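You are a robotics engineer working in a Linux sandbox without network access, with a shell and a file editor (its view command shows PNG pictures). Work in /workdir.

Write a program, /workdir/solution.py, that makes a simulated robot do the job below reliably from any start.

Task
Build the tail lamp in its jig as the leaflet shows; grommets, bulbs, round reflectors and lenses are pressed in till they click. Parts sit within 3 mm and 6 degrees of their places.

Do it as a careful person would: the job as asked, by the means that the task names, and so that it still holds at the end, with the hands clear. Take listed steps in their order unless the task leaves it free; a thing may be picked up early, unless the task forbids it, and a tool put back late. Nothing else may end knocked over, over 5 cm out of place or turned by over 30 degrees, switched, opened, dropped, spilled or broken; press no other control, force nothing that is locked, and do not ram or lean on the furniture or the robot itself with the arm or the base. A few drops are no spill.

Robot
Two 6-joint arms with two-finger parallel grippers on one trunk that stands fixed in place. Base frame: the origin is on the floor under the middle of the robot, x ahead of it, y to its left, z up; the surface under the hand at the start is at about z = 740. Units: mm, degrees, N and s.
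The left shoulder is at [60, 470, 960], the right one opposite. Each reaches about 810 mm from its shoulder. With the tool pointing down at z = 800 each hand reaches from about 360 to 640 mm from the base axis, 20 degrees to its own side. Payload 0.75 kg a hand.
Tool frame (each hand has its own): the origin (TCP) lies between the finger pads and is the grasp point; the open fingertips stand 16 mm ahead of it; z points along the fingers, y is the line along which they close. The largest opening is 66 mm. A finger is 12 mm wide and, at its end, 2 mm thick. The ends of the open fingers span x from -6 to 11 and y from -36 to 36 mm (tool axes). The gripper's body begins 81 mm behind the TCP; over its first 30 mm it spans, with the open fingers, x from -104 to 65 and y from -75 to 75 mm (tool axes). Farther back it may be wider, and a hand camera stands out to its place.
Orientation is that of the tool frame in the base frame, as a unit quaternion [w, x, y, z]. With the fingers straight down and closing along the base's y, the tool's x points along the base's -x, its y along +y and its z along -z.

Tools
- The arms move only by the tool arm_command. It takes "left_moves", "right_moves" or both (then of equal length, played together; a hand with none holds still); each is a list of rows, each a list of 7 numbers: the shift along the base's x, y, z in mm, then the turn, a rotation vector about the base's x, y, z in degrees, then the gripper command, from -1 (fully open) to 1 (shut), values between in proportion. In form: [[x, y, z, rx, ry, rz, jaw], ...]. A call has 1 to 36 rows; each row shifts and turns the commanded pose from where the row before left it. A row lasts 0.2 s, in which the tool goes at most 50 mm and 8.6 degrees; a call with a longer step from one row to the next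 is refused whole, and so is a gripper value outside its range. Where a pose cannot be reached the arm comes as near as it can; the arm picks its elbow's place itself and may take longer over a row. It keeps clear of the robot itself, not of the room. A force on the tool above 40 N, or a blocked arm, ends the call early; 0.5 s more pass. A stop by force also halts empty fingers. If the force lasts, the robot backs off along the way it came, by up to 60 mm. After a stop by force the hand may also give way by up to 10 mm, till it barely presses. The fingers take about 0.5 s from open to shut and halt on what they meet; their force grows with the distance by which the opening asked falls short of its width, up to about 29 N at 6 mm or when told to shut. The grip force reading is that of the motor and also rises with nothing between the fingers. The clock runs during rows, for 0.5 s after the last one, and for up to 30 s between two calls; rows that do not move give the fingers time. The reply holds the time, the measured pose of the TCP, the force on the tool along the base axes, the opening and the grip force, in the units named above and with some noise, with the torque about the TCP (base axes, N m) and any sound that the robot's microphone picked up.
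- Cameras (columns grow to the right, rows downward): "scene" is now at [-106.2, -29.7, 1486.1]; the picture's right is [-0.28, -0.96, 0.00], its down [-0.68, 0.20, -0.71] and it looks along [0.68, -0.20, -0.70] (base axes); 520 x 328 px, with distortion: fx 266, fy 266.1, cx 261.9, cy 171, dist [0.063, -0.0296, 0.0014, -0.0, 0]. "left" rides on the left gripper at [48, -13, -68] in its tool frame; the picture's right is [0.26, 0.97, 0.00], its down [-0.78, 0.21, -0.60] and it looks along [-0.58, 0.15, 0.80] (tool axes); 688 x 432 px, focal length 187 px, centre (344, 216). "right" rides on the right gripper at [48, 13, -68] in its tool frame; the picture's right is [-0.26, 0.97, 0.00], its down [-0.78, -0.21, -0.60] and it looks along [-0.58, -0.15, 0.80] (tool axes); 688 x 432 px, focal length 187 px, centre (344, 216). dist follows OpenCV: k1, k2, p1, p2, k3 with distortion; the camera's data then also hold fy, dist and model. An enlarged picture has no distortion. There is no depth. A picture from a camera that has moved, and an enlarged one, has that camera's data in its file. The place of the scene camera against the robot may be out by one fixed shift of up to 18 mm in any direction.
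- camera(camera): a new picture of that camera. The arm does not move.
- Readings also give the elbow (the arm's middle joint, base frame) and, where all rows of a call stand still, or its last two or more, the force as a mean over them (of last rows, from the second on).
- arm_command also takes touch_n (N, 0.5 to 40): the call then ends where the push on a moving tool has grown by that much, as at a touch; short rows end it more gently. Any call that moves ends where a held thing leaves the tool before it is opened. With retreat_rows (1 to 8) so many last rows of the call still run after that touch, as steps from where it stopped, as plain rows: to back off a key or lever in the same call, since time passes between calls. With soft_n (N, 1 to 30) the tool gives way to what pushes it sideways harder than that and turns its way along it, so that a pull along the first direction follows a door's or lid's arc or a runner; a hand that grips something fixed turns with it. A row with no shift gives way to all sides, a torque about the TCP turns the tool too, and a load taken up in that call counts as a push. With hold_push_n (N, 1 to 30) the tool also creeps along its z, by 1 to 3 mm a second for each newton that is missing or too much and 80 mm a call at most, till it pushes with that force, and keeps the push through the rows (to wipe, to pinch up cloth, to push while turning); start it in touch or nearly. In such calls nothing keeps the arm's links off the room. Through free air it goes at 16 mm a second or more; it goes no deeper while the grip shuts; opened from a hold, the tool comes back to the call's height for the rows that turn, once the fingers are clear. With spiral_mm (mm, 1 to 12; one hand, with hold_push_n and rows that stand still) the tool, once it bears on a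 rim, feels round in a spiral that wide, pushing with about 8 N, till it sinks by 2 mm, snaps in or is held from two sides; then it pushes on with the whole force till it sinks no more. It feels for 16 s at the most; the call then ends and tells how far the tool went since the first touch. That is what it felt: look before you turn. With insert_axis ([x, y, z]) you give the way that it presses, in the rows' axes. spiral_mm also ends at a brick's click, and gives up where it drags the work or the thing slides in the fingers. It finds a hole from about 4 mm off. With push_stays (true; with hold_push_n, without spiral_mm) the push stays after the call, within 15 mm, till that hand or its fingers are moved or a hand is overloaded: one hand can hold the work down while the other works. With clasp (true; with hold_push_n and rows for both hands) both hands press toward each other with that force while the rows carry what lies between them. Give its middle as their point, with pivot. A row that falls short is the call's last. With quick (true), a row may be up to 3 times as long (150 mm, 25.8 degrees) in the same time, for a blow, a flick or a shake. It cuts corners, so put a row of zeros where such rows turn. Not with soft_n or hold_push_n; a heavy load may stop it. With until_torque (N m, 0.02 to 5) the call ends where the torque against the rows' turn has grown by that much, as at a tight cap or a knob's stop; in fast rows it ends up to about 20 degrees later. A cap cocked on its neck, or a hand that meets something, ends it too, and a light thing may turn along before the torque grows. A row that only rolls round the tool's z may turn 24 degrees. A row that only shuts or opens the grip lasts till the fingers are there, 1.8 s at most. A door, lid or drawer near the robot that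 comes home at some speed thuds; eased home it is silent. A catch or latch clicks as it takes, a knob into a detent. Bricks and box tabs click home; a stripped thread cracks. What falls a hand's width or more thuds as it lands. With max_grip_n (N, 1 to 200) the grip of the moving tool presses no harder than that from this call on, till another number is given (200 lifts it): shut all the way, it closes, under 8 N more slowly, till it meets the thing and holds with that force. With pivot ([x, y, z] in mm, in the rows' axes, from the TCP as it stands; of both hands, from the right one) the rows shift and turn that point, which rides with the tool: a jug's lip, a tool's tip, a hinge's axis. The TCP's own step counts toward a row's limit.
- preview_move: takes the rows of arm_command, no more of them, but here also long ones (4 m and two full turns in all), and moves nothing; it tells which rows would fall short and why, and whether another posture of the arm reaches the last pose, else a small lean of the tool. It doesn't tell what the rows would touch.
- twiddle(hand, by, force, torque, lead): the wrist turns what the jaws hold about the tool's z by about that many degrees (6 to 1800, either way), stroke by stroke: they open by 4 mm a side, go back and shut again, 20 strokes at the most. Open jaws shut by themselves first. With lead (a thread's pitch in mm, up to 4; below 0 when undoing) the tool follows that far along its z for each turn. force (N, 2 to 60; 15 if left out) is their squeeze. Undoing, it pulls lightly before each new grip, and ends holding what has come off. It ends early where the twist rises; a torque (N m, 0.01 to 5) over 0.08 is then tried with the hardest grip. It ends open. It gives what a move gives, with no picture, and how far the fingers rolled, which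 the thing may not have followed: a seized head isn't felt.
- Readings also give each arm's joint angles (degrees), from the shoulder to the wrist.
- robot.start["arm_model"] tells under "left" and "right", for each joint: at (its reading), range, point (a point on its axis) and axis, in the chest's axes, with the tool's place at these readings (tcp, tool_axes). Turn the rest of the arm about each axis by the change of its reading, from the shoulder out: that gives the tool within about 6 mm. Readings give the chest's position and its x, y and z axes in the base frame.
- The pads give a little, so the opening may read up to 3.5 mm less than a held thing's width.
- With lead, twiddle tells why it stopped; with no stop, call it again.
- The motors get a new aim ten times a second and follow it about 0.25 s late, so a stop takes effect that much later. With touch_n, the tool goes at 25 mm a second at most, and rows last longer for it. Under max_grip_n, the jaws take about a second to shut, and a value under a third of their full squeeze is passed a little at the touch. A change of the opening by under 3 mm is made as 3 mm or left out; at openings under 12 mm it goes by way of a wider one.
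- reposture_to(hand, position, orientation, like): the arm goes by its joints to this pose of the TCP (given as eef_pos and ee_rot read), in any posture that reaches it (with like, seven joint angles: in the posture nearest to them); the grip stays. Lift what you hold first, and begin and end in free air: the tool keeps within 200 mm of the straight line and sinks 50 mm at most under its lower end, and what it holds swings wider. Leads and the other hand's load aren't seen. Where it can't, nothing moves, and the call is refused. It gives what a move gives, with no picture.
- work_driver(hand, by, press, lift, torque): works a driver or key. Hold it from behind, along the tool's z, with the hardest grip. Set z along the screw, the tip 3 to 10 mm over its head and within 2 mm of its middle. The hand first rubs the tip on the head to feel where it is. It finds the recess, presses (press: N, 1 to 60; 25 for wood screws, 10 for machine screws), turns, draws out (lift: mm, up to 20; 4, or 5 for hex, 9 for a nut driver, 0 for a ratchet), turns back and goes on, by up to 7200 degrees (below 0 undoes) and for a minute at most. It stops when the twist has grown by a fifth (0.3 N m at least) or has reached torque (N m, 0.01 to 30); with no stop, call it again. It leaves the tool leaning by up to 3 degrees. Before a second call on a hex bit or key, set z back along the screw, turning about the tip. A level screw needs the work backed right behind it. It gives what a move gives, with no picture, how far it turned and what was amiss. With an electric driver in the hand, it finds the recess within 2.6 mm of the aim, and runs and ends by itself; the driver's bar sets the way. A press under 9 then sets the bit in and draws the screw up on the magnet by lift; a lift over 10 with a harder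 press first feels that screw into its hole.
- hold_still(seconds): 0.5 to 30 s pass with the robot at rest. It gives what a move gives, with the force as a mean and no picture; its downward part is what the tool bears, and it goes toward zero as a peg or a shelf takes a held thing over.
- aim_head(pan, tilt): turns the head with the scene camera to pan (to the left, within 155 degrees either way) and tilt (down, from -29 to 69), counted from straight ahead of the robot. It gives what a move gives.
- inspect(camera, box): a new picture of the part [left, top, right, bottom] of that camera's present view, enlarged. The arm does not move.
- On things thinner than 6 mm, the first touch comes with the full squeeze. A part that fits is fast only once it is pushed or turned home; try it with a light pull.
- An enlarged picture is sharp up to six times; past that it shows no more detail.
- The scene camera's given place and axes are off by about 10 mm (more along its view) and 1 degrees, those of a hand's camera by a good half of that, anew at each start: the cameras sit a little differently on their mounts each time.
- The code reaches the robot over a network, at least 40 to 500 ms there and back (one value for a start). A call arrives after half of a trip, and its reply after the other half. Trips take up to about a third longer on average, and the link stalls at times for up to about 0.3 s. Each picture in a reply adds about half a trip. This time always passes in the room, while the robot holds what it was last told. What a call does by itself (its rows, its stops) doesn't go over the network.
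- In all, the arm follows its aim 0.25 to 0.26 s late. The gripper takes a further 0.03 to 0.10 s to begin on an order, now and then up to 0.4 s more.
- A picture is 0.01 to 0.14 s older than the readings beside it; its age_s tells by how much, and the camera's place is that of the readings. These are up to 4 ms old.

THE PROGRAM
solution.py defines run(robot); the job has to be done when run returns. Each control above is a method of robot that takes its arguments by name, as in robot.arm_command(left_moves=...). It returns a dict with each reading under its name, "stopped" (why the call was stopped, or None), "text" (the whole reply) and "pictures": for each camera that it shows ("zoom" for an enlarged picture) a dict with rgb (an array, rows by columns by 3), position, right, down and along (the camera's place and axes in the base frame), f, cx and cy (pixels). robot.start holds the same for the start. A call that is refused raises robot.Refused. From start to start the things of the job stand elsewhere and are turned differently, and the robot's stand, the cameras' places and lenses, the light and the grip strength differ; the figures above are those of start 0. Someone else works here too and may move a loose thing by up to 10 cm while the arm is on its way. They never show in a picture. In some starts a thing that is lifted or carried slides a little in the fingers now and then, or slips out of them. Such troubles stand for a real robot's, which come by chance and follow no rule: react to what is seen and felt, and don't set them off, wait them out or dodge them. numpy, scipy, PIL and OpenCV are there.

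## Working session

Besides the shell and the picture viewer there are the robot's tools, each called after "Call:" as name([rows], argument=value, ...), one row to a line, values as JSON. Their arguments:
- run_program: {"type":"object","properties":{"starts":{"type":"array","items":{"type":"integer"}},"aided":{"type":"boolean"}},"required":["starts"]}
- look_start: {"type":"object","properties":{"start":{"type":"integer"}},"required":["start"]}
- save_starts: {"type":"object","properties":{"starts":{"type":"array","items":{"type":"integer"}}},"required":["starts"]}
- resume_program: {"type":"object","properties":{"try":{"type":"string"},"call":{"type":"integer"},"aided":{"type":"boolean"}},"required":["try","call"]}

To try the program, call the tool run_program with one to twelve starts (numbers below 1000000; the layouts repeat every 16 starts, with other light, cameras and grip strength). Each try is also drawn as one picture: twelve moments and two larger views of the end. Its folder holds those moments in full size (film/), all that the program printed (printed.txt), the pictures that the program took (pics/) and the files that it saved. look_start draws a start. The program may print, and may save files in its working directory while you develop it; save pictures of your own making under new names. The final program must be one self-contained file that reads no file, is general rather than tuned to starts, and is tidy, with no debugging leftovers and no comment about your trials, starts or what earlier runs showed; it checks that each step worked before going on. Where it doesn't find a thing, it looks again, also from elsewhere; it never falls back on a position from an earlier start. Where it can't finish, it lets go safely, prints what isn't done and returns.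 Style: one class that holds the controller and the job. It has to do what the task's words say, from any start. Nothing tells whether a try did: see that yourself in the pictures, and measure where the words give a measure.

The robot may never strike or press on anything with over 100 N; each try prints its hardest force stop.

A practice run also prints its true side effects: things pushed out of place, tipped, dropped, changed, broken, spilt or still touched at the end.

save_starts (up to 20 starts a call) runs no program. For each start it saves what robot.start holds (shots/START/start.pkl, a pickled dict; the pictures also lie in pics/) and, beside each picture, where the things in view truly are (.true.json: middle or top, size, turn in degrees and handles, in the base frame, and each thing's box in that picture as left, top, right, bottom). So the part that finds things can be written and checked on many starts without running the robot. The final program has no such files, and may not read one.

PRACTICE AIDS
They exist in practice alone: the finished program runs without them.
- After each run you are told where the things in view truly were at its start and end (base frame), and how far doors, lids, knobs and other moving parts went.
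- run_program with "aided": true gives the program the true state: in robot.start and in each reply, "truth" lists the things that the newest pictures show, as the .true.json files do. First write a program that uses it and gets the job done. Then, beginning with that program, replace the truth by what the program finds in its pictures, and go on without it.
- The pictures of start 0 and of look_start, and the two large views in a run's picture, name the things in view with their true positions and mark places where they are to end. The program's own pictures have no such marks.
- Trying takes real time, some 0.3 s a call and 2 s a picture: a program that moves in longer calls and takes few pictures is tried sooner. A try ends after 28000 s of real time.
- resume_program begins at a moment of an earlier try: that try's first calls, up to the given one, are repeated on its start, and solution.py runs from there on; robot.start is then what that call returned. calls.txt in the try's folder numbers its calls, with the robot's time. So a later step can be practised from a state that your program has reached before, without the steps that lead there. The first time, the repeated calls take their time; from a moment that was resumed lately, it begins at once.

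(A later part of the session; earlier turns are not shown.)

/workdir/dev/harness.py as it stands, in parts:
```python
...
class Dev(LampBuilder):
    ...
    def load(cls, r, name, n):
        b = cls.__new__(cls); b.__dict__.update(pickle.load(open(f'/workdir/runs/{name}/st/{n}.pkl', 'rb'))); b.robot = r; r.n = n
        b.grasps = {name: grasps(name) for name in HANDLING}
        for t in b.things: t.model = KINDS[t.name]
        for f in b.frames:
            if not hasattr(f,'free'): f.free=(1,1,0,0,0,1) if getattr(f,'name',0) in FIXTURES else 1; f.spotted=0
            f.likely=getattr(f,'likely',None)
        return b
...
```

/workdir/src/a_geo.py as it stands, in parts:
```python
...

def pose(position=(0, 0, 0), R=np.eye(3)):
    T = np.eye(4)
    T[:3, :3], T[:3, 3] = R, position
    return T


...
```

```bash
cd /workdir; cat > dev/inside.py <<'E'
# usage: inside.py out RUN start:x,y,yaw ...   (red lens middle, jig yaw) -> latest pictures with the white bulbs still visible
import sys, glob, json, os, numpy as np, cv2
out, run = sys.argv[1:3]; tiles=[]
for a in sys.argv[3:]:
    s, r = a.split(':'); x,y,yaw = map(float, r.split(','))
    c,sn=np.cos(np.radians(yaw)),np.sin(np.radians(yaw))
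    P=np.array([(x+c*d,y+sn*d,806) for d in (-92,-27,27,92)])
    fs=sorted(glob.glob(f'runs/{run}_start{s}/pics/*.json'),key=lambda f:int(os.path.basename(f).split('_')[0]))
    got=[]
    for f in fs[::-1][:70]:
        j=json.load(open(f)); im=cv2.imread(f[:-4]+'png'); R=np.array([j['right'],j['down'],j['along']])
        q=(P-j['position'])@R.T
        if (q[:,2]<20).any(): continue
        F=j.get('f',j.get('fx')); uv=q[:,:2]/q[:,2:]*F+(j['cx'],j['cy'])
        if not ((uv>0)&(uv<im.shape[1::-1])).all(): continue
        rad=np.abs(45*F/q[:,2])[:,None]
        lo=np.maximum((uv-rad).min(0),0).astype(int); hi=np.minimum((uv+rad).max(0),im.shape[1::-1]).astype(int)
        t=im[lo[1]:hi[1],lo[0]:hi[0]]
        if t.shape[0]>t.shape[1]: t=np.rot90(t)
        k=min(310/t.shape[1],190/t.shape[0]); t=cv2.resize(t,None,fx=k,fy=k,interpolation=cv2.INTER_CUBIC)
        T=np.zeros((192,312,3),'u1'); T[:t.shape[0],:t.shape[1]]=t
        cv2.putText(T,s+' '+os.path.basename(f)[:-5],(2,11),0,0.4,(0,255,255),1); got.append(T)
    print(s,len(got))
    got=(got+[np.zeros((192,312,3),'u1')]*4)[:4]; tiles.append(np.hstack(got))
cv2.imwrite(out,np.vstack(tiles))
E
python3 dev/inside.py /tmp/in.png 031 100:461,9,-4 101:392,-8,1 102:344,-27,87 103:383,-3,0 104:370,-78,-11 105:398,-22,-6 106:392,-24,-1 107:457,15,-5
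```

```text
100 2
101 1
102 0
103 0
104 2
105 0
106 3
107 2
```

View /tmp/in.png

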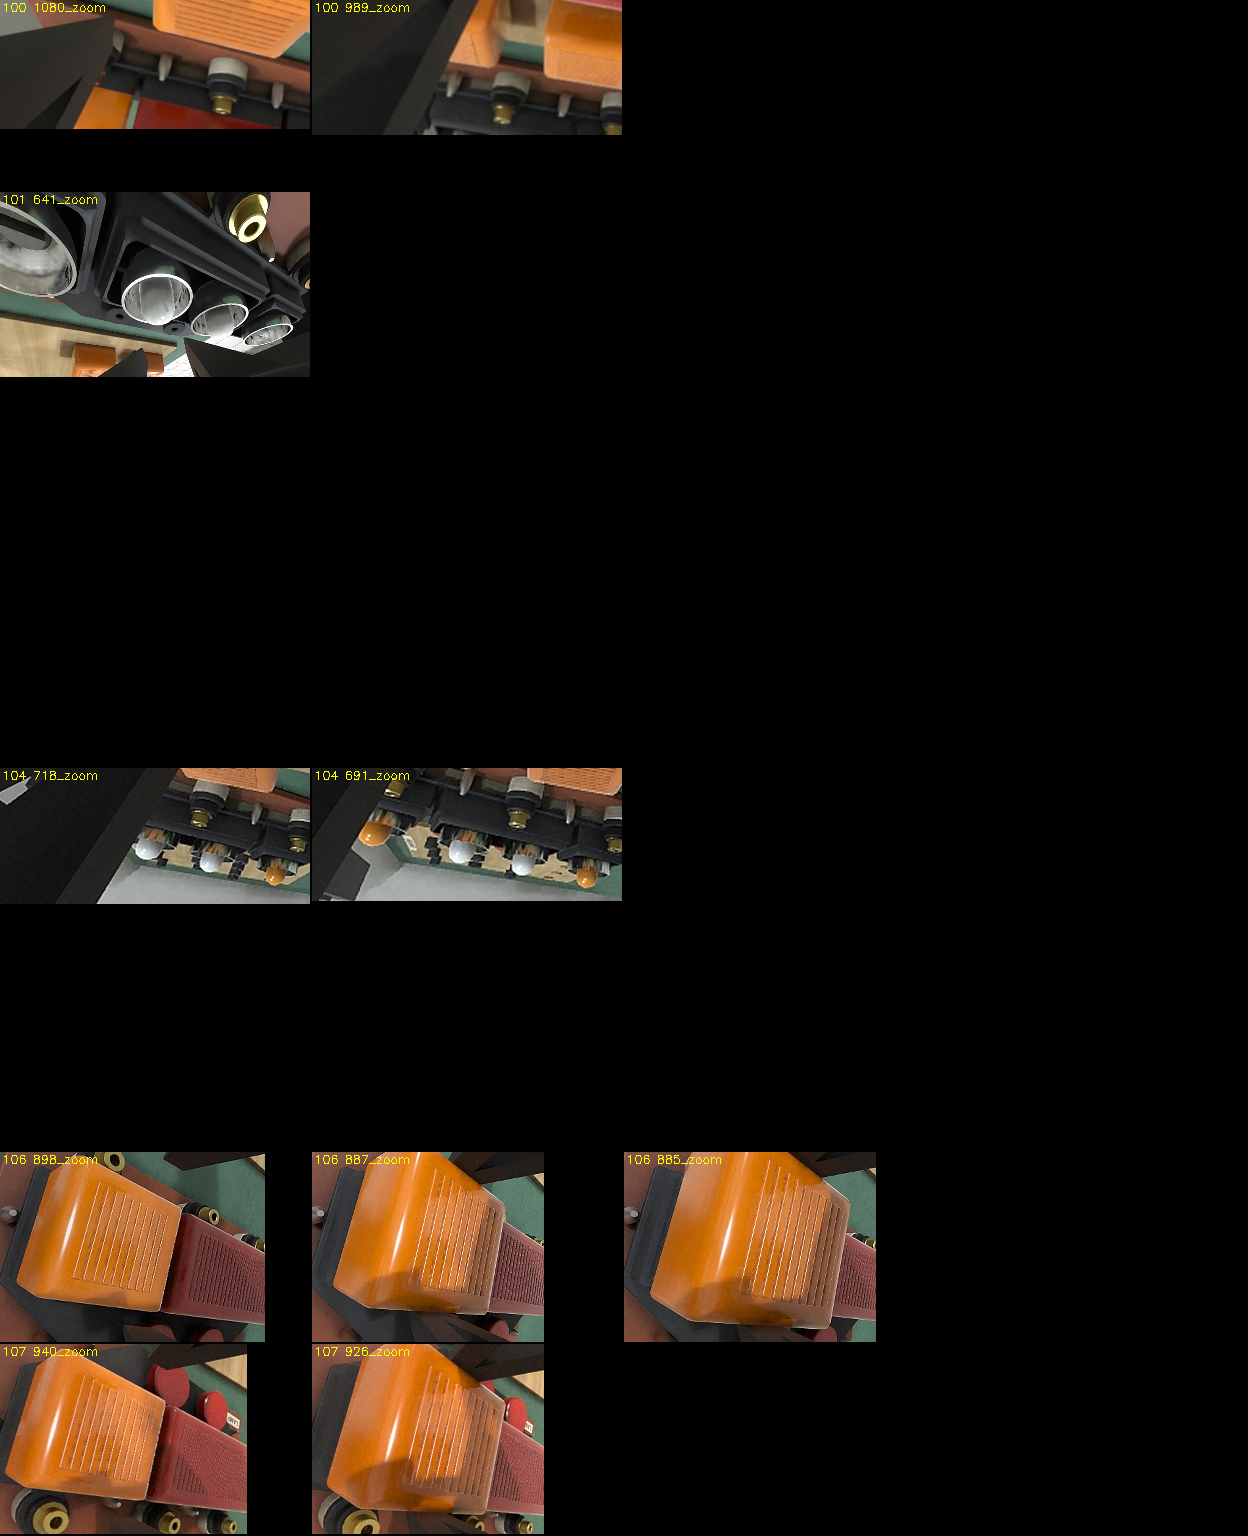

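```bash
cd /workdir; cat > dev/inside.py <<'E'
# usage: inside.py out RUN start:x,y,yaw ...   (red lens middle, jig yaw) -> the last close-up of each socket before its lens
import sys, glob, json, os, numpy as np, cv2
out, run = sys.argv[1:3]; tiles=[]
for a in sys.argv[3:]:
    s, r = a.split(':'); x,y,yaw = map(float, r.split(','))
    c,sn=np.cos(np.radians(yaw)),np.sin(np.radians(yaw))
    fs=sorted(glob.glob(f'runs/{run}_start{s}/pics/*zoom.json'),key=lambda f:int(os.path.basename(f).split('_')[0]))
    for d in (-92,-27,27,92):
        P=np.array([x+c*d,y+sn*d,794]); T=np.zeros((190,190,3),'u1')
        for f in fs[::-1]:
            j=json.load(open(f)); R=np.array([j['right'],j['down'],j['along']]); q=(P-j['position'])@R.T
            if q[2]<20 or np.linalg.norm(q)>210: continue
            im=cv2.imread(f[:-4]+'png'); size=np.array(im.shape[1::-1]); uv=q[:2]/q[2]*j['f']+(j['cx'],j['cy'])
            if np.linalg.norm(uv-size/2)*q[2]/j['f']>24: continue
            hsv=cv2.cvtColor(im,cv2.COLOR_BGR2HSV); h,w=im.shape[:2]; mid=hsv[h//4:-h//4,w//4:-w//4]
            if ((mid[...,1]>110)&(mid[...,2]>70)&((mid[...,0]<25)|(mid[...,0]>160))).mean()>0.25: continue
            T=cv2.resize(im,(190,190),interpolation=cv2.INTER_AREA); cv2.putText(T,f'{s} {d} '+os.path.basename(f)[:-10],(2,11),0,0.4,(0,255,255),1); break
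        tiles.append(T)
while len(tiles)%8: tiles.append(0*tiles[0])
cv2.imwrite(out,np.vstack([np.hstack(tiles[i:i+8]) for i in range(0,len(tiles),8)]))
E
python3 dev/inside.py /tmp/in.png 031 100:461,9,-4 101:392,-8,1 102:344,-27,87 103:383,-3,0 104:370,-78,-11 105:398,-22,-6 106:392,-24,-1 107:457,15,-5
```

```text
(no output)
```

View /tmp/in.png

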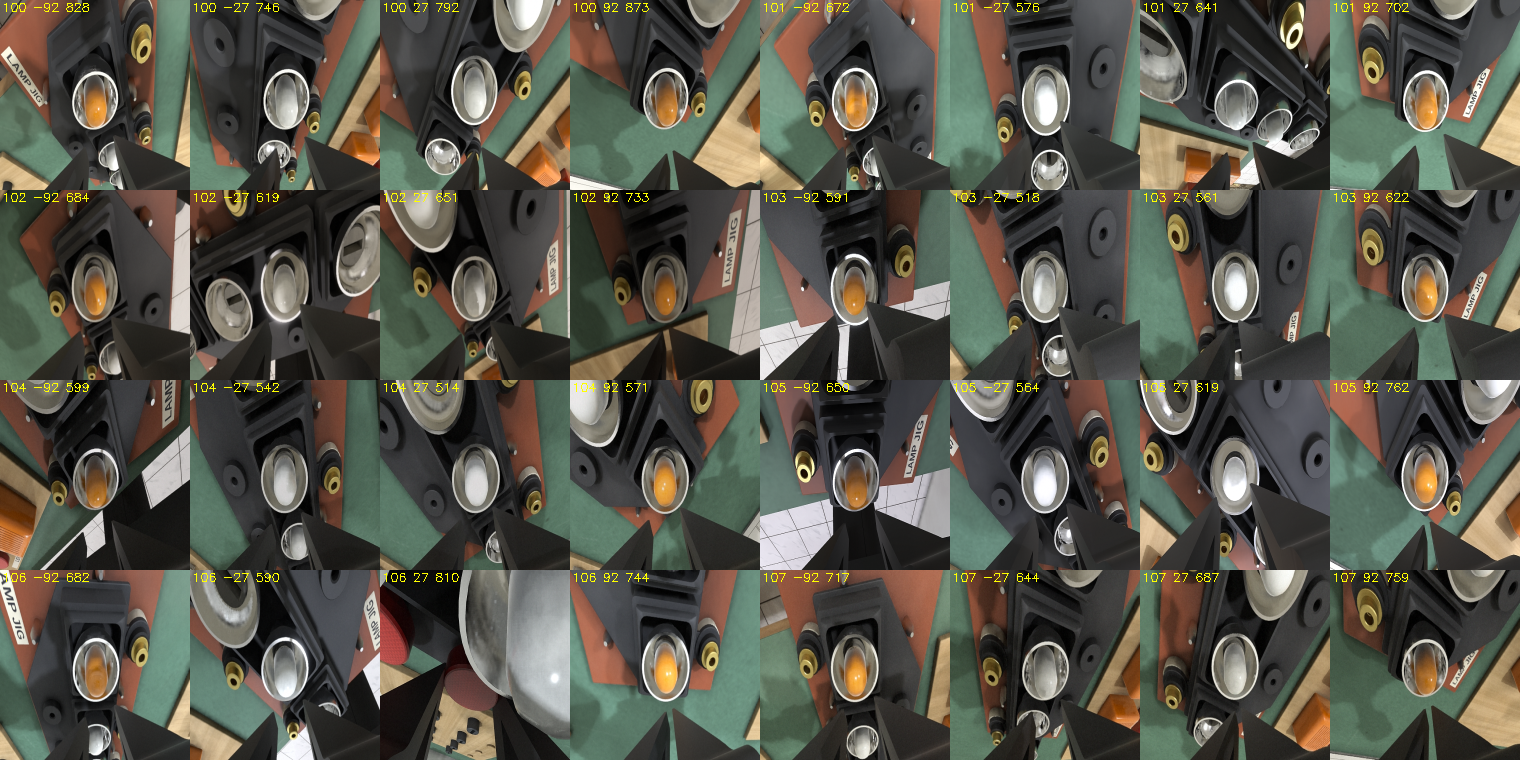

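Call:
run_program(starts=[108,109,110,111,112,113,114,115])

```text
start 108: the program ran to its end; ended at 1370 s after 800 calls; force stops 0; side effects: none; picture: runs/032_start108/film.png
truly, at the start (base frame, mm): lamp jig middle [453.0, -97.0, 756.0], turned -168.0 degrees; lamp housing middle [602.0, 269.0, 764.0], turned -8.0 degrees; reflector bowl middle [555.0, -272.0, 762.0], turned -90.0 degrees; reflector bowl middle [628.0, -342.0, 758.0], turned 22.0 degrees; reflector bowl middle [622.0, -413.0, 753.0], turned 92.0 degrees; reflector bowl middle [579.0, -483.0, 762.0], turned 173.0 degrees; steel collar middle [436.0, -342.0, 761.0], turned -152.0 degrees; steel collar middle [369.0, -336.0, 761.0], turned 58.0 degrees; steel collar middle [282.0, -491.0, 747.0], turned -111.0 degrees; amber bulb middle [369.0, -438.0, 770.0], turned -160.0 degrees; white bulb middle [537.0, -366.0, 770.0], turned 170.0 degrees; white bulb middle [312.0, -366.0, 770.0], turned -159.0 degrees; amber bulb middle [501.0, -518.0, 770.0], turned 116.0 degrees; amber lens middle [418.0, 149.0, 767.0], turned -97.0 degrees; red lens middle [434.0, 278.0, 767.0], turned -97.0 degrees; amber lens middle [334.0, 159.0, 767.0], turned -97.0 degrees
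truly, at the end (base frame, mm): lamp jig middle [381.0, -19.0, 756.0], turned -178.0 degrees; lamp housing middle [380.0, -19.0, 777.0], turned -178.0 degrees; reflector bowl middle [353.0, -30.0, 789.0], turned 3.0 degrees; reflector bowl middle [407.0, -28.0, 789.0], turned 7.0 degrees; reflector bowl middle [473.0, -25.0, 789.0], turned -179.0 degrees; reflector bowl middle [289.0, -33.0, 789.0], turned 141.0 degrees; steel collar middle [475.0, -73.0, 775.0], turned -135.0 degrees; steel collar middle [291.0, -81.0, 775.0], turned 42.0 degrees; steel collar middle [383.0, -77.0, 775.0], turned 51.0 degrees; white bulb middle [408.0, -28.0, 794.0], turned -177.0 degrees; amber lens middle [473.0, -25.0, 803.0], turned 2.0 degrees; red lens middle [381.0, -29.0, 803.0], turned 3.0 degrees; amber lens middle [289.0, -33.0, 803.0], turned -178.0 degrees; round reflector middle [348.0, 28.0, 776.0], turned -94.0 degrees; round reflector middle [408.0, 30.0, 776.0], turned -67.0 degrees; rubber grommet middle [383.0, -77.0, 769.0], turned -167.0 degrees
The tail lamp is built.

start 109: the program ran to its end; ended at 1645 s after 870 calls; force stops 0; side effects: none; picture: runs/032_start109/film.png
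truly, at the start (base frame, mm): lamp jig middle [525.0, -84.0, 756.0], turned 177.0 degrees; lamp housing middle [587.0, 254.0, 764.0], turned -92.0 degrees; reflector bowl middle [555.0, -222.0, 762.0], turned -90.0 degrees; reflector bowl middle [555.0, -294.0, 762.0], turned -90.0 degrees; reflector bowl middle [555.0, -366.0, 762.0], turned -90.0 degrees; reflector bowl middle [555.0, -533.0, 753.0], turned 133.0 degrees; steel collar middle [311.0, -367.0, 761.0], turned -118.0 degrees; steel collar middle [472.0, -258.0, 761.0], turned 66.0 degrees; steel collar middle [385.0, -480.0, 752.0], turned -176.0 degrees; amber bulb middle [369.0, -207.0, 759.0], turned -172.0 degrees; white bulb middle [392.0, -353.0, 770.0], turned 158.0 degrees; white bulb middle [445.0, -347.0, 770.0], turned -15.0 degrees; amber bulb middle [498.0, -448.0, 770.0], turned 34.0 degrees; amber lens middle [418.0, 190.0, 767.0], turned -90.0 degrees; red lens middle [418.0, 320.0, 767.0], turned -90.0 degrees; amber lens middle [333.0, 190.0, 767.0], turned -90.0 degrees
truly, at the end (base frame, mm): lamp jig middle [413.0, -24.0, 756.0], turned 150.0 degrees; lamp housing middle [412.0, -24.0, 777.0], turned 150.0 degrees; reflector bowl middle [384.0, -19.0, 789.0], turned -98.0 degrees; steel collar middle [303.0, -29.0, 775.0], turned -106.0 degrees; steel collar middle [463.0, -120.0, 775.0], turned 76.0 degrees; steel collar middle [383.0, -74.0, 775.0], turned -143.0 degrees; amber bulb middle [487.0, -78.0, 794.0], turned 151.0 degrees; amber lens middle [487.0, -78.0, 803.0], turned -30.0 degrees; red lens middle [407.0, -33.0, 803.0], turned -30.0 degrees; amber lens middle [327.0, 13.0, 803.0], turned -30.0 degrees; round reflector middle [410.0, 32.0, 776.0], turned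 -153.0 degrees; round reflector middle [462.0, 3.0, 776.0], turned 168.0 degrees; rubber grommet middle [303.0, -29.0, 769.0], turned -160.0 degrees; rubber grommet middle [463.0, -120.0, 769.0], turned -66.0 degrees; rubber grommet middle [383.0, -75.0, 769.0], turned 127.0 degrees; rusty pad pin middle [583.0, 654.0, 921.0], turned -105.0 degrees
The tail lamp is built.

start 110: the program ran to its end; ended at 1471 s after 887 calls; force stops 0; side effects: none; picture: runs/032_start110/film.png
truly, at the start (base frame, mm): lamp jig middle [490.0, -106.0, 756.0], turned 13.0 degrees; lamp housing middle [596.0, 168.0, 764.0], turned -91.0 degrees; reflector bowl middle [605.0, -322.0, 762.0], turned -90.0 degrees; reflector bowl middle [605.0, -394.0, 762.0], turned -90.0 degrees; reflector bowl middle [582.0, -474.0, 762.0], turned -84.0 degrees; reflector bowl middle [623.0, -625.0, 753.0], turned 123.0 degrees; steel collar middle [503.0, -438.0, 761.0], turned -144.0 degrees; steel collar middle [454.0, -384.0, 761.0], turned 149.0 degrees; steel collar middle [338.0, -379.0, 752.0], turned 68.0 degrees; amber bulb middle [443.0, -297.0, 770.0], turned -50.0 degrees; white bulb middle [664.0, -434.0, 761.0], turned 44.0 degrees; white bulb middle [500.0, -351.0, 770.0], turned 169.0 degrees; amber bulb middle [555.0, -615.0, 761.0], turned -2.0 degrees; amber lens middle [484.0, 90.0, 767.0], turned -91.0 degrees; red lens middle [453.0, 264.0, 767.0], turned 174.0 degrees; amber lens middle [399.0, 92.0, 767.0], turned -91.0 degrees
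truly, at the end (base frame, mm): lamp jig middle [431.0, -74.0, 756.0], turned -1.0 degrees; lamp housing middle [430.0, -73.0, 777.0], turned -1.0 degrees; reflector bowl middle [338.0, -61.0, 789.0], turned -96.0 degrees; steel collar middle [431.0, -15.0, 775.0], turned -121.0 degrees; steel collar middle [523.0, -17.0, 775.0], turned -109.0 degrees; white bulb middle [403.0, -62.0, 794.0], turned -1.0 degrees; amber lens middle [338.0, -61.0, 803.0], turned -1.0 degrees; red lens middle [430.0, -63.0, 803.0], turned 179.0 degrees; amber lens middle [522.0, -64.0, 803.0], turned 179.0 degrees; round reflector middle [459.0, -121.0, 776.0], turned -111.0 degrees; round reflector middle [399.0, -120.0, 776.0], turned 96.0 degrees; rubber grommet middle [523.0, -16.0, 769.0], turned 121.0 degrees; bulb parts board middle [499.0, -430.0, 752.0], turned -90.0 degrees
Trying again: the grommet is not where it was seen.
The tail lamp is built.

start 111: the program ran to its end; ended at 1661 s after 968 calls; force stops 0; side effects: none; picture: runs/032_start111/film.png
truly, at the start (base frame, mm): lamp jig middle [507.0, -111.0, 756.0], turned 8.0 degrees; lamp housing middle [548.0, 227.0, 764.0], turned -87.0 degrees; reflector bowl middle [319.0, -443.0, 762.0], turned -104.0 degrees; reflector bowl middle [532.0, -360.0, 762.0], turned -177.0 degrees; reflector bowl middle [622.0, -426.0, 753.0], turned 112.0 degrees; reflector bowl middle [458.0, -557.0, 753.0], turned 153.0 degrees; steel collar middle [471.0, -391.0, 761.0], turned -119.0 degrees; steel collar middle [387.0, -328.0, 761.0], turned 15.0 degrees; steel collar middle [617.0, -483.0, 747.0], turned -108.0 degrees; amber bulb middle [333.0, -283.0, 770.0], turned -172.0 degrees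; white bulb middle [583.0, -343.0, 770.0], turned 56.0 degrees; white bulb middle [547.0, -450.0, 759.0], turned -12.0 degrees; amber bulb middle [509.0, -470.0, 759.0], turned 101.0 degrees; amber lens middle [430.0, 137.0, 767.0], turned -86.0 degrees; red lens middle [435.0, 270.0, 767.0], turned -87.0 degrees; amber lens middle [358.0, 136.0, 767.0], turned -87.0 degrees
truly, at the end (base frame, mm): lamp jig middle [398.0, -43.0, 756.0], turned 6.0 degrees; lamp housing middle [397.0, -42.0, 777.0], turned 6.0 degrees; reflector bowl middle [369.0, -35.0, 789.0], turned -90.0 degrees; reflector bowl middle [305.0, -42.0, 789.0], turned 113.0 degrees; steel collar middle [299.0, 5.0, 775.0], turned -84.0 degrees; steel collar middle [391.0, 15.0, 775.0], turned 167.0 degrees; amber bulb middle [304.0, -42.0, 794.0], turned 8.0 degrees; white bulb middle [369.0, -35.0, 794.0], turned -172.0 degrees; amber lens middle [304.0, -42.0, 803.0], turned 7.0 degrees; red lens middle [396.0, -32.0, 803.0], turned 6.0 degrees; amber lens middle [487.0, -22.0, 803.0], turned 6.0 degrees; round reflector middle [432.0, -86.0, 776.0], turned -11.0 degrees; round reflector middle [373.0, -93.0, 776.0], turned -27.0 degrees; rubber grommet middle [299.0, 5.0, 769.0], turned -157.0 degrees; rubber grommet middle [482.0, 26.0, 769.0], turned -140.0 degrees; rubber grommet middle [390.0, 16.0, 769.0], turned -169.0 degrees
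Trying again: the grommet is not home.
The tail lamp is built.

start 112: the program ran to its end; ended at 1315 s after 868 calls; force stops 0; side effects: none; picture: runs/032_start112/film.png
truly, at the start (base frame, mm): lamp jig middle [422.0, -130.0, 756.0], turned 174.0 degrees; lamp housing middle [520.0, 169.0, 764.0], turned -89.0 degrees; reflector bowl middle [589.0, -327.0, 762.0], turned 82.0 degrees; reflector bowl middle [555.0, -394.0, 762.0], turned -90.0 degrees; reflector bowl middle [555.0, -466.0, 762.0], turned -90.0 degrees; reflector bowl middle [487.0, -624.0, 753.0], turned -118.0 degrees; steel collar middle [372.0, -364.0, 761.0], turned 92.0 degrees; steel collar middle [344.0, -451.0, 761.0], turned 167.0 degrees; steel collar middle [627.0, -503.0, 749.0], turned 110.0 degrees; amber bulb middle [316.0, -500.0, 770.0], turned -118.0 degrees; white bulb middle [501.0, -425.0, 770.0], turned -114.0 degrees; white bulb middle [345.0, -408.0, 770.0], turned 80.0 degrees; amber bulb middle [447.0, -558.0, 770.0], turned -76.0 degrees; amber lens middle [412.0, 87.0, 767.0], turned -89.0 degrees; red lens middle [410.0, 217.0, 767.0], turned -89.0 degrees; amber lens middle [327.0, 86.0, 767.0], turned -89.0 degrees
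truly, at the end (base frame, mm): lamp jig middle [398.0, -69.0, 756.0], turned 178.0 degrees; lamp housing middle [397.0, -70.0, 777.0], turned 178.0 degrees; reflector bowl middle [489.0, -83.0, 789.0], turned 35.0 degrees; reflector bowl middle [305.0, -77.0, 789.0], turned -82.0 degrees; steel collar middle [395.0, -128.0, 775.0], turned 83.0 degrees; steel collar middle [487.0, -131.0, 775.0], turned 165.0 degrees; steel collar middle [304.0, -125.0, 775.0], turned -146.0 degrees; white bulb middle [424.0, -81.0, 794.0], turned -2.0 degrees; white bulb middle [370.0, -79.0, 794.0], turned 177.0 degrees; amber lens middle [489.0, -83.0, 803.0], turned 178.0 degrees; red lens middle [397.0, -80.0, 803.0], turned -2.0 degrees; amber lens middle [305.0, -77.0, 803.0], turned -2.0 degrees; round reflector middle [369.0, -21.0, 776.0], turned 155.0 degrees; round reflector middle [429.0, -23.0, 776.0], turned -168.0 degrees; rubber grommet middle [396.0, -128.0, 769.0], turned 102.0 degrees; rubber grommet middle [304.0, -125.0, 769.0], turned -114.0 degrees
Trying again: the fingers did not close on the collar.
Trying again: something is in the way of the reflector.
The tail lamp is built.

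start 113: the program ran to its end; ended at 1539 s after 865 calls; force stops 0; side effects: none; picture: runs/032_start113/film.png
truly, at the start (base frame, mm): lamp jig middle [580.0, -30.0, 756.0], turned -90.0 degrees; lamp housing middle [628.0, 277.0, 764.0], turned -88.0 degrees; reflector bowl middle [512.0, -459.0, 762.0], turned -104.0 degrees; reflector bowl middle [720.0, -263.0, 757.0], turned -156.0 degrees; reflector bowl middle [728.0, -379.0, 758.0], turned -160.0 degrees; reflector bowl middle [650.0, -489.0, 753.0], turned -179.0 degrees; steel collar middle [433.0, -276.0, 761.0], turned 147.0 degrees; steel collar middle [456.0, -464.0, 761.0], turned -157.0 degrees; amber bulb middle [421.0, -446.0, 770.0], turned -97.0 degrees; white bulb middle [619.0, -273.0, 770.0], turned 76.0 degrees; white bulb middle [497.0, -294.0, 770.0], turned -38.0 degrees; amber bulb middle [633.0, -435.0, 770.0], turned -36.0 degrees; amber lens middle [521.0, 193.0, 767.0], turned -88.0 degrees; red lens middle [517.0, 323.0, 767.0], turned -88.0 degrees; amber lens middle [436.0, 190.0, 767.0], turned -88.0 degrees; round reflector middle [502.0, 437.0, 749.0], turned -114.0 degrees
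truly, at the end (base frame, mm): lamp jig middle [401.0, -28.0, 756.0], turned -92.0 degrees; lamp housing middle [401.0, -28.0, 777.0], turned -92.0 degrees; reflector bowl middle [415.0, 63.0, 789.0], turned -135.0 degrees; reflector bowl middle [410.0, -56.0, 789.0], turned -21.0 degrees; steel collar middle [459.0, -30.0, 775.0], turned -131.0 degrees; steel collar middle [455.0, -122.0, 775.0], turned -134.0 degrees; amber lens middle [415.0, 64.0, 803.0], turned -92.0 degrees; red lens middle [411.0, -28.0, 803.0], turned 87.0 degrees; amber lens middle [407.0, -120.0, 803.0], turned -93.0 degrees; round reflector middle [352.0, -56.0, 776.0], turned 134.0 degrees; round reflector middle [355.0, 4.0, 776.0], turned 106.0 degrees; rubber grommet middle [459.0, -30.0, 769.0], turned -176.0 degrees
The tail lamp is built.

start 114: the program crashed; ended at 707 s after 449 calls; force stops 0; side effects: none; picture: runs/032_start114/film.png
truly, at the start (base frame, mm): lamp jig middle [420.0, -86.0, 756.0], turned -4.0 degrees; lamp housing middle [585.0, 200.0, 764.0], turned -86.0 degrees; reflector bowl middle [330.0, -282.0, 762.0], turned -92.0 degrees; reflector bowl middle [526.0, -407.0, 762.0], turned -163.0 degrees; reflector bowl middle [628.0, -510.0, 753.0], turned 80.0 degrees; reflector bowl middle [512.0, -535.0, 762.0], turned -15.0 degrees; steel collar middle [380.0, -448.0, 761.0], turned -180.0 degrees; steel collar middle [423.0, -434.0, 761.0], turned -112.0 degrees; steel collar middle [384.0, -557.0, 761.0], turned 24.0 degrees; amber bulb middle [360.0, -517.0, 770.0], turned 135.0 degrees; white bulb middle [451.0, -356.0, 770.0], turned -90.0 degrees; white bulb middle [512.0, -473.0, 770.0], turned 50.0 degrees;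 amber bulb middle [504.0, -606.0, 761.0], turned 105.0 degrees; amber lens middle [418.0, 90.0, 767.0], turned -90.0 degrees; red lens middle [442.0, 222.0, 767.0], turned -90.0 degrees; amber lens middle [333.0, 90.0, 767.0], turned -90.0 degrees
truly, at the end (base frame, mm): lamp jig middle [375.0, -73.0, 756.0], turned -4.0 degrees; lamp housing middle [374.0, -73.0, 777.0], turned -4.0 degrees; reflector bowl middle [329.0, -283.0, 762.0], turned -92.0 degrees; reflector bowl middle [525.0, -407.0, 762.0], turned -162.0 degrees; reflector bowl middle [628.0, -510.0, 753.0], turned 80.0 degrees; reflector bowl middle [512.0, -535.0, 762.0], turned -15.0 degrees; steel collar middle [413.0, -506.0, 759.0], turned 117.0 degrees; amber bulb middle [359.0, -517.0, 770.0], turned 136.0 degrees; white bulb middle [450.0, -356.0, 770.0], turned -90.0 degrees; white bulb middle [511.0, -473.0, 770.0], turned 50.0 degrees; amber bulb middle [504.0, -606.0, 761.0], turned 105.0 degrees; amber lens middle [418.0, 90.0, 767.0], turned -90.0 degrees; red lens middle [442.0, 222.0, 767.0], turned -90.0 degrees; amber lens middle [333.0, 90.0, 767.0], turned -90.0 degrees; round reflector middle [324.0, 331.0, 749.0], turned -6.0 degrees; round reflector middle [322.0, 206.0, 758.0], turned -59.0 degrees
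Trying again: the collar is not where it was seen.
Trying again: the collar cannot be taken as it seems to lie.
Trying again: the collar cannot be taken as it seems to lie.
Traceback (most recent call last):
  File "solution.py", line 2061, in run
    LampBuilder(robot).build()
    ~~~~~~~~~~~~~~~~~~~~~~~~^^
  File "solution.py", line 2050, in build
    if not self.persist(self.advance, lambda: sum(bool(seat.part) for seat in self.seats) > count, 12):
           ~~~~~~~~~~~~^^^^^^^^^^^^^^^^^^^^^^^^^^^^^^^^^^^^^^^^^^^^^^^^^^^^^^^^^^^^^^^^^^^^^^^^^^^^^^^
  File "solution.py", line 2009, in persist
    step()
    ~~~~^^
  File "solution.py", line 1978, in advance
    self.seek(seats[0].name)
    ~~~~~~~~~^^^^^^^^^^^^^^^
  File "solution.py", line 1644, in seek
    self.find(self.scan(arm, spot, 105 + KINDS[name].radius), name, 0.42)
    ~~~~~~~~~^^^^^^^^^^^^^^^^^^^^^^^^^^^^^^^^^^^^^^^^^^^^^^^^^^^^^^^^^^^^
  File "solution.py", line 1153, in find
    fits = fits or [self.judge(view, missing[0], shift(z=3) @ self.world(seat)) for seat in seats]
                    ~~~~~~~~~~^^^^^^^^^^^^^^^^^^^^^^^^^^^^^^^^^^^^^^^^^^^^^^^^^
  File "solution.py", line 1030, in judge
    inner, outer = (silhouette(view, [(model.shape, fit.T)], mm * scale) for mm in (1, 5))
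    ^^^^^^^^^^^^
  File "solution.py", line 1030, in <genexpr>
    inner, outer = (silhouette(view, [(model.shape, fit.T)], mm * scale) for mm in (1, 5))
                    ~~~~~~~~~~^^^^^^^^^^^^^^^^^^^^^^^^^^^^^^^^^^^^^^^^^^
  File "solution.py", line 681, in silhouette
    cv2.polylines(mask, [hull], True, 1, 2 * round(grow) + 1)
    ~~~~~~~~~~~~~^^^^^^^^^^^^^^^^^^^^^^^^^^^^^^^^^^^^^^^^^^^^
cv2.error: OpenCV(4.12.0) /io/opencv/modules/imgproc/src/drawing.cpp:2057: error: (-215:Assertion failed) pts && npts && ncontours >= 0 && 0 <= thickness && thickness <= MAX_THICKNESS && 0 <= shift && shift <= XY_SHIFT in function 'polylines'

start 115: the program ran to its end; ended at 1781 s after 929 calls; force stops 0; side effects: none; picture: runs/032_start115/film.png
truly, at the start (base frame, mm): lamp jig middle [480.0, -30.0, 756.0], turned -90.0 degrees; lamp housing middle [581.0, 319.0, 764.0], turned 91.0 degrees; reflector bowl middle [592.0, -224.0, 762.0], turned 7.0 degrees; reflector bowl middle [418.0, -278.0, 762.0], turned 74.0 degrees; reflector bowl middle [597.0, -363.0, 762.0], turned 129.0 degrees; reflector bowl middle [555.0, -438.0, 762.0], turned -90.0 degrees; steel collar middle [342.0, -250.0, 762.0], turned -90.0 degrees; steel collar middle [367.0, -370.0, 761.0], turned -22.0 degrees; steel collar middle [340.0, -479.0, 752.0], turned 58.0 degrees; amber bulb middle [354.0, -161.0, 750.0], turned -46.0 degrees; white bulb middle [515.0, -392.0, 759.0], turned -100.0 degrees; white bulb middle [452.0, -335.0, 770.0], turned 58.0 degrees; amber bulb middle [527.0, -505.0, 761.0], turned 144.0 degrees; amber lens middle [418.0, 190.0, 767.0], turned -90.0 degrees; red lens middle [430.0, 374.0, 767.0], turned 88.0 degrees; amber lens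 middle [331.0, 227.0, 767.0], turned -180.0 degrees
truly, at the end (base frame, mm): lamp jig middle [329.0, -26.0, 756.0], turned -93.0 degrees; lamp housing middle [329.0, -27.0, 777.0], turned -93.0 degrees; reflector bowl middle [338.0, -54.0, 789.0], turned 82.0 degrees; steel collar middle [391.0, 62.0, 775.0], turned 28.0 degrees; steel collar middle [383.0, -121.0, 775.0], turned 13.0 degrees; steel collar middle [387.0, -29.0, 775.0], turned 86.0 degrees; amber bulb middle [343.0, 65.0, 794.0], turned -93.0 degrees; white bulb middle [338.0, -54.0, 794.0], turned 86.0 degrees; amber lens middle [343.0, 65.0, 803.0], turned -92.0 degrees; red lens middle [339.0, -27.0, 803.0], turned -93.0 degrees; amber lens middle [335.0, -119.0, 803.0], turned 87.0 degrees; round reflector middle [282.0, 5.0, 776.0], turned -148.0 degrees; round reflector middle [280.0, -55.0, 776.0], turned -43.0 degrees; rubber grommet middle [383.0, -121.0, 769.0], turned 168.0 degrees; rubber grommet middle [387.0, -29.0, 769.0], turned 66.0 degrees; rubber grommet middle [391.0, 63.0, 769.0], turned 107.0 degrees
Trying again: the white bulb is not where it was seen.
The tail lamp is built.
```

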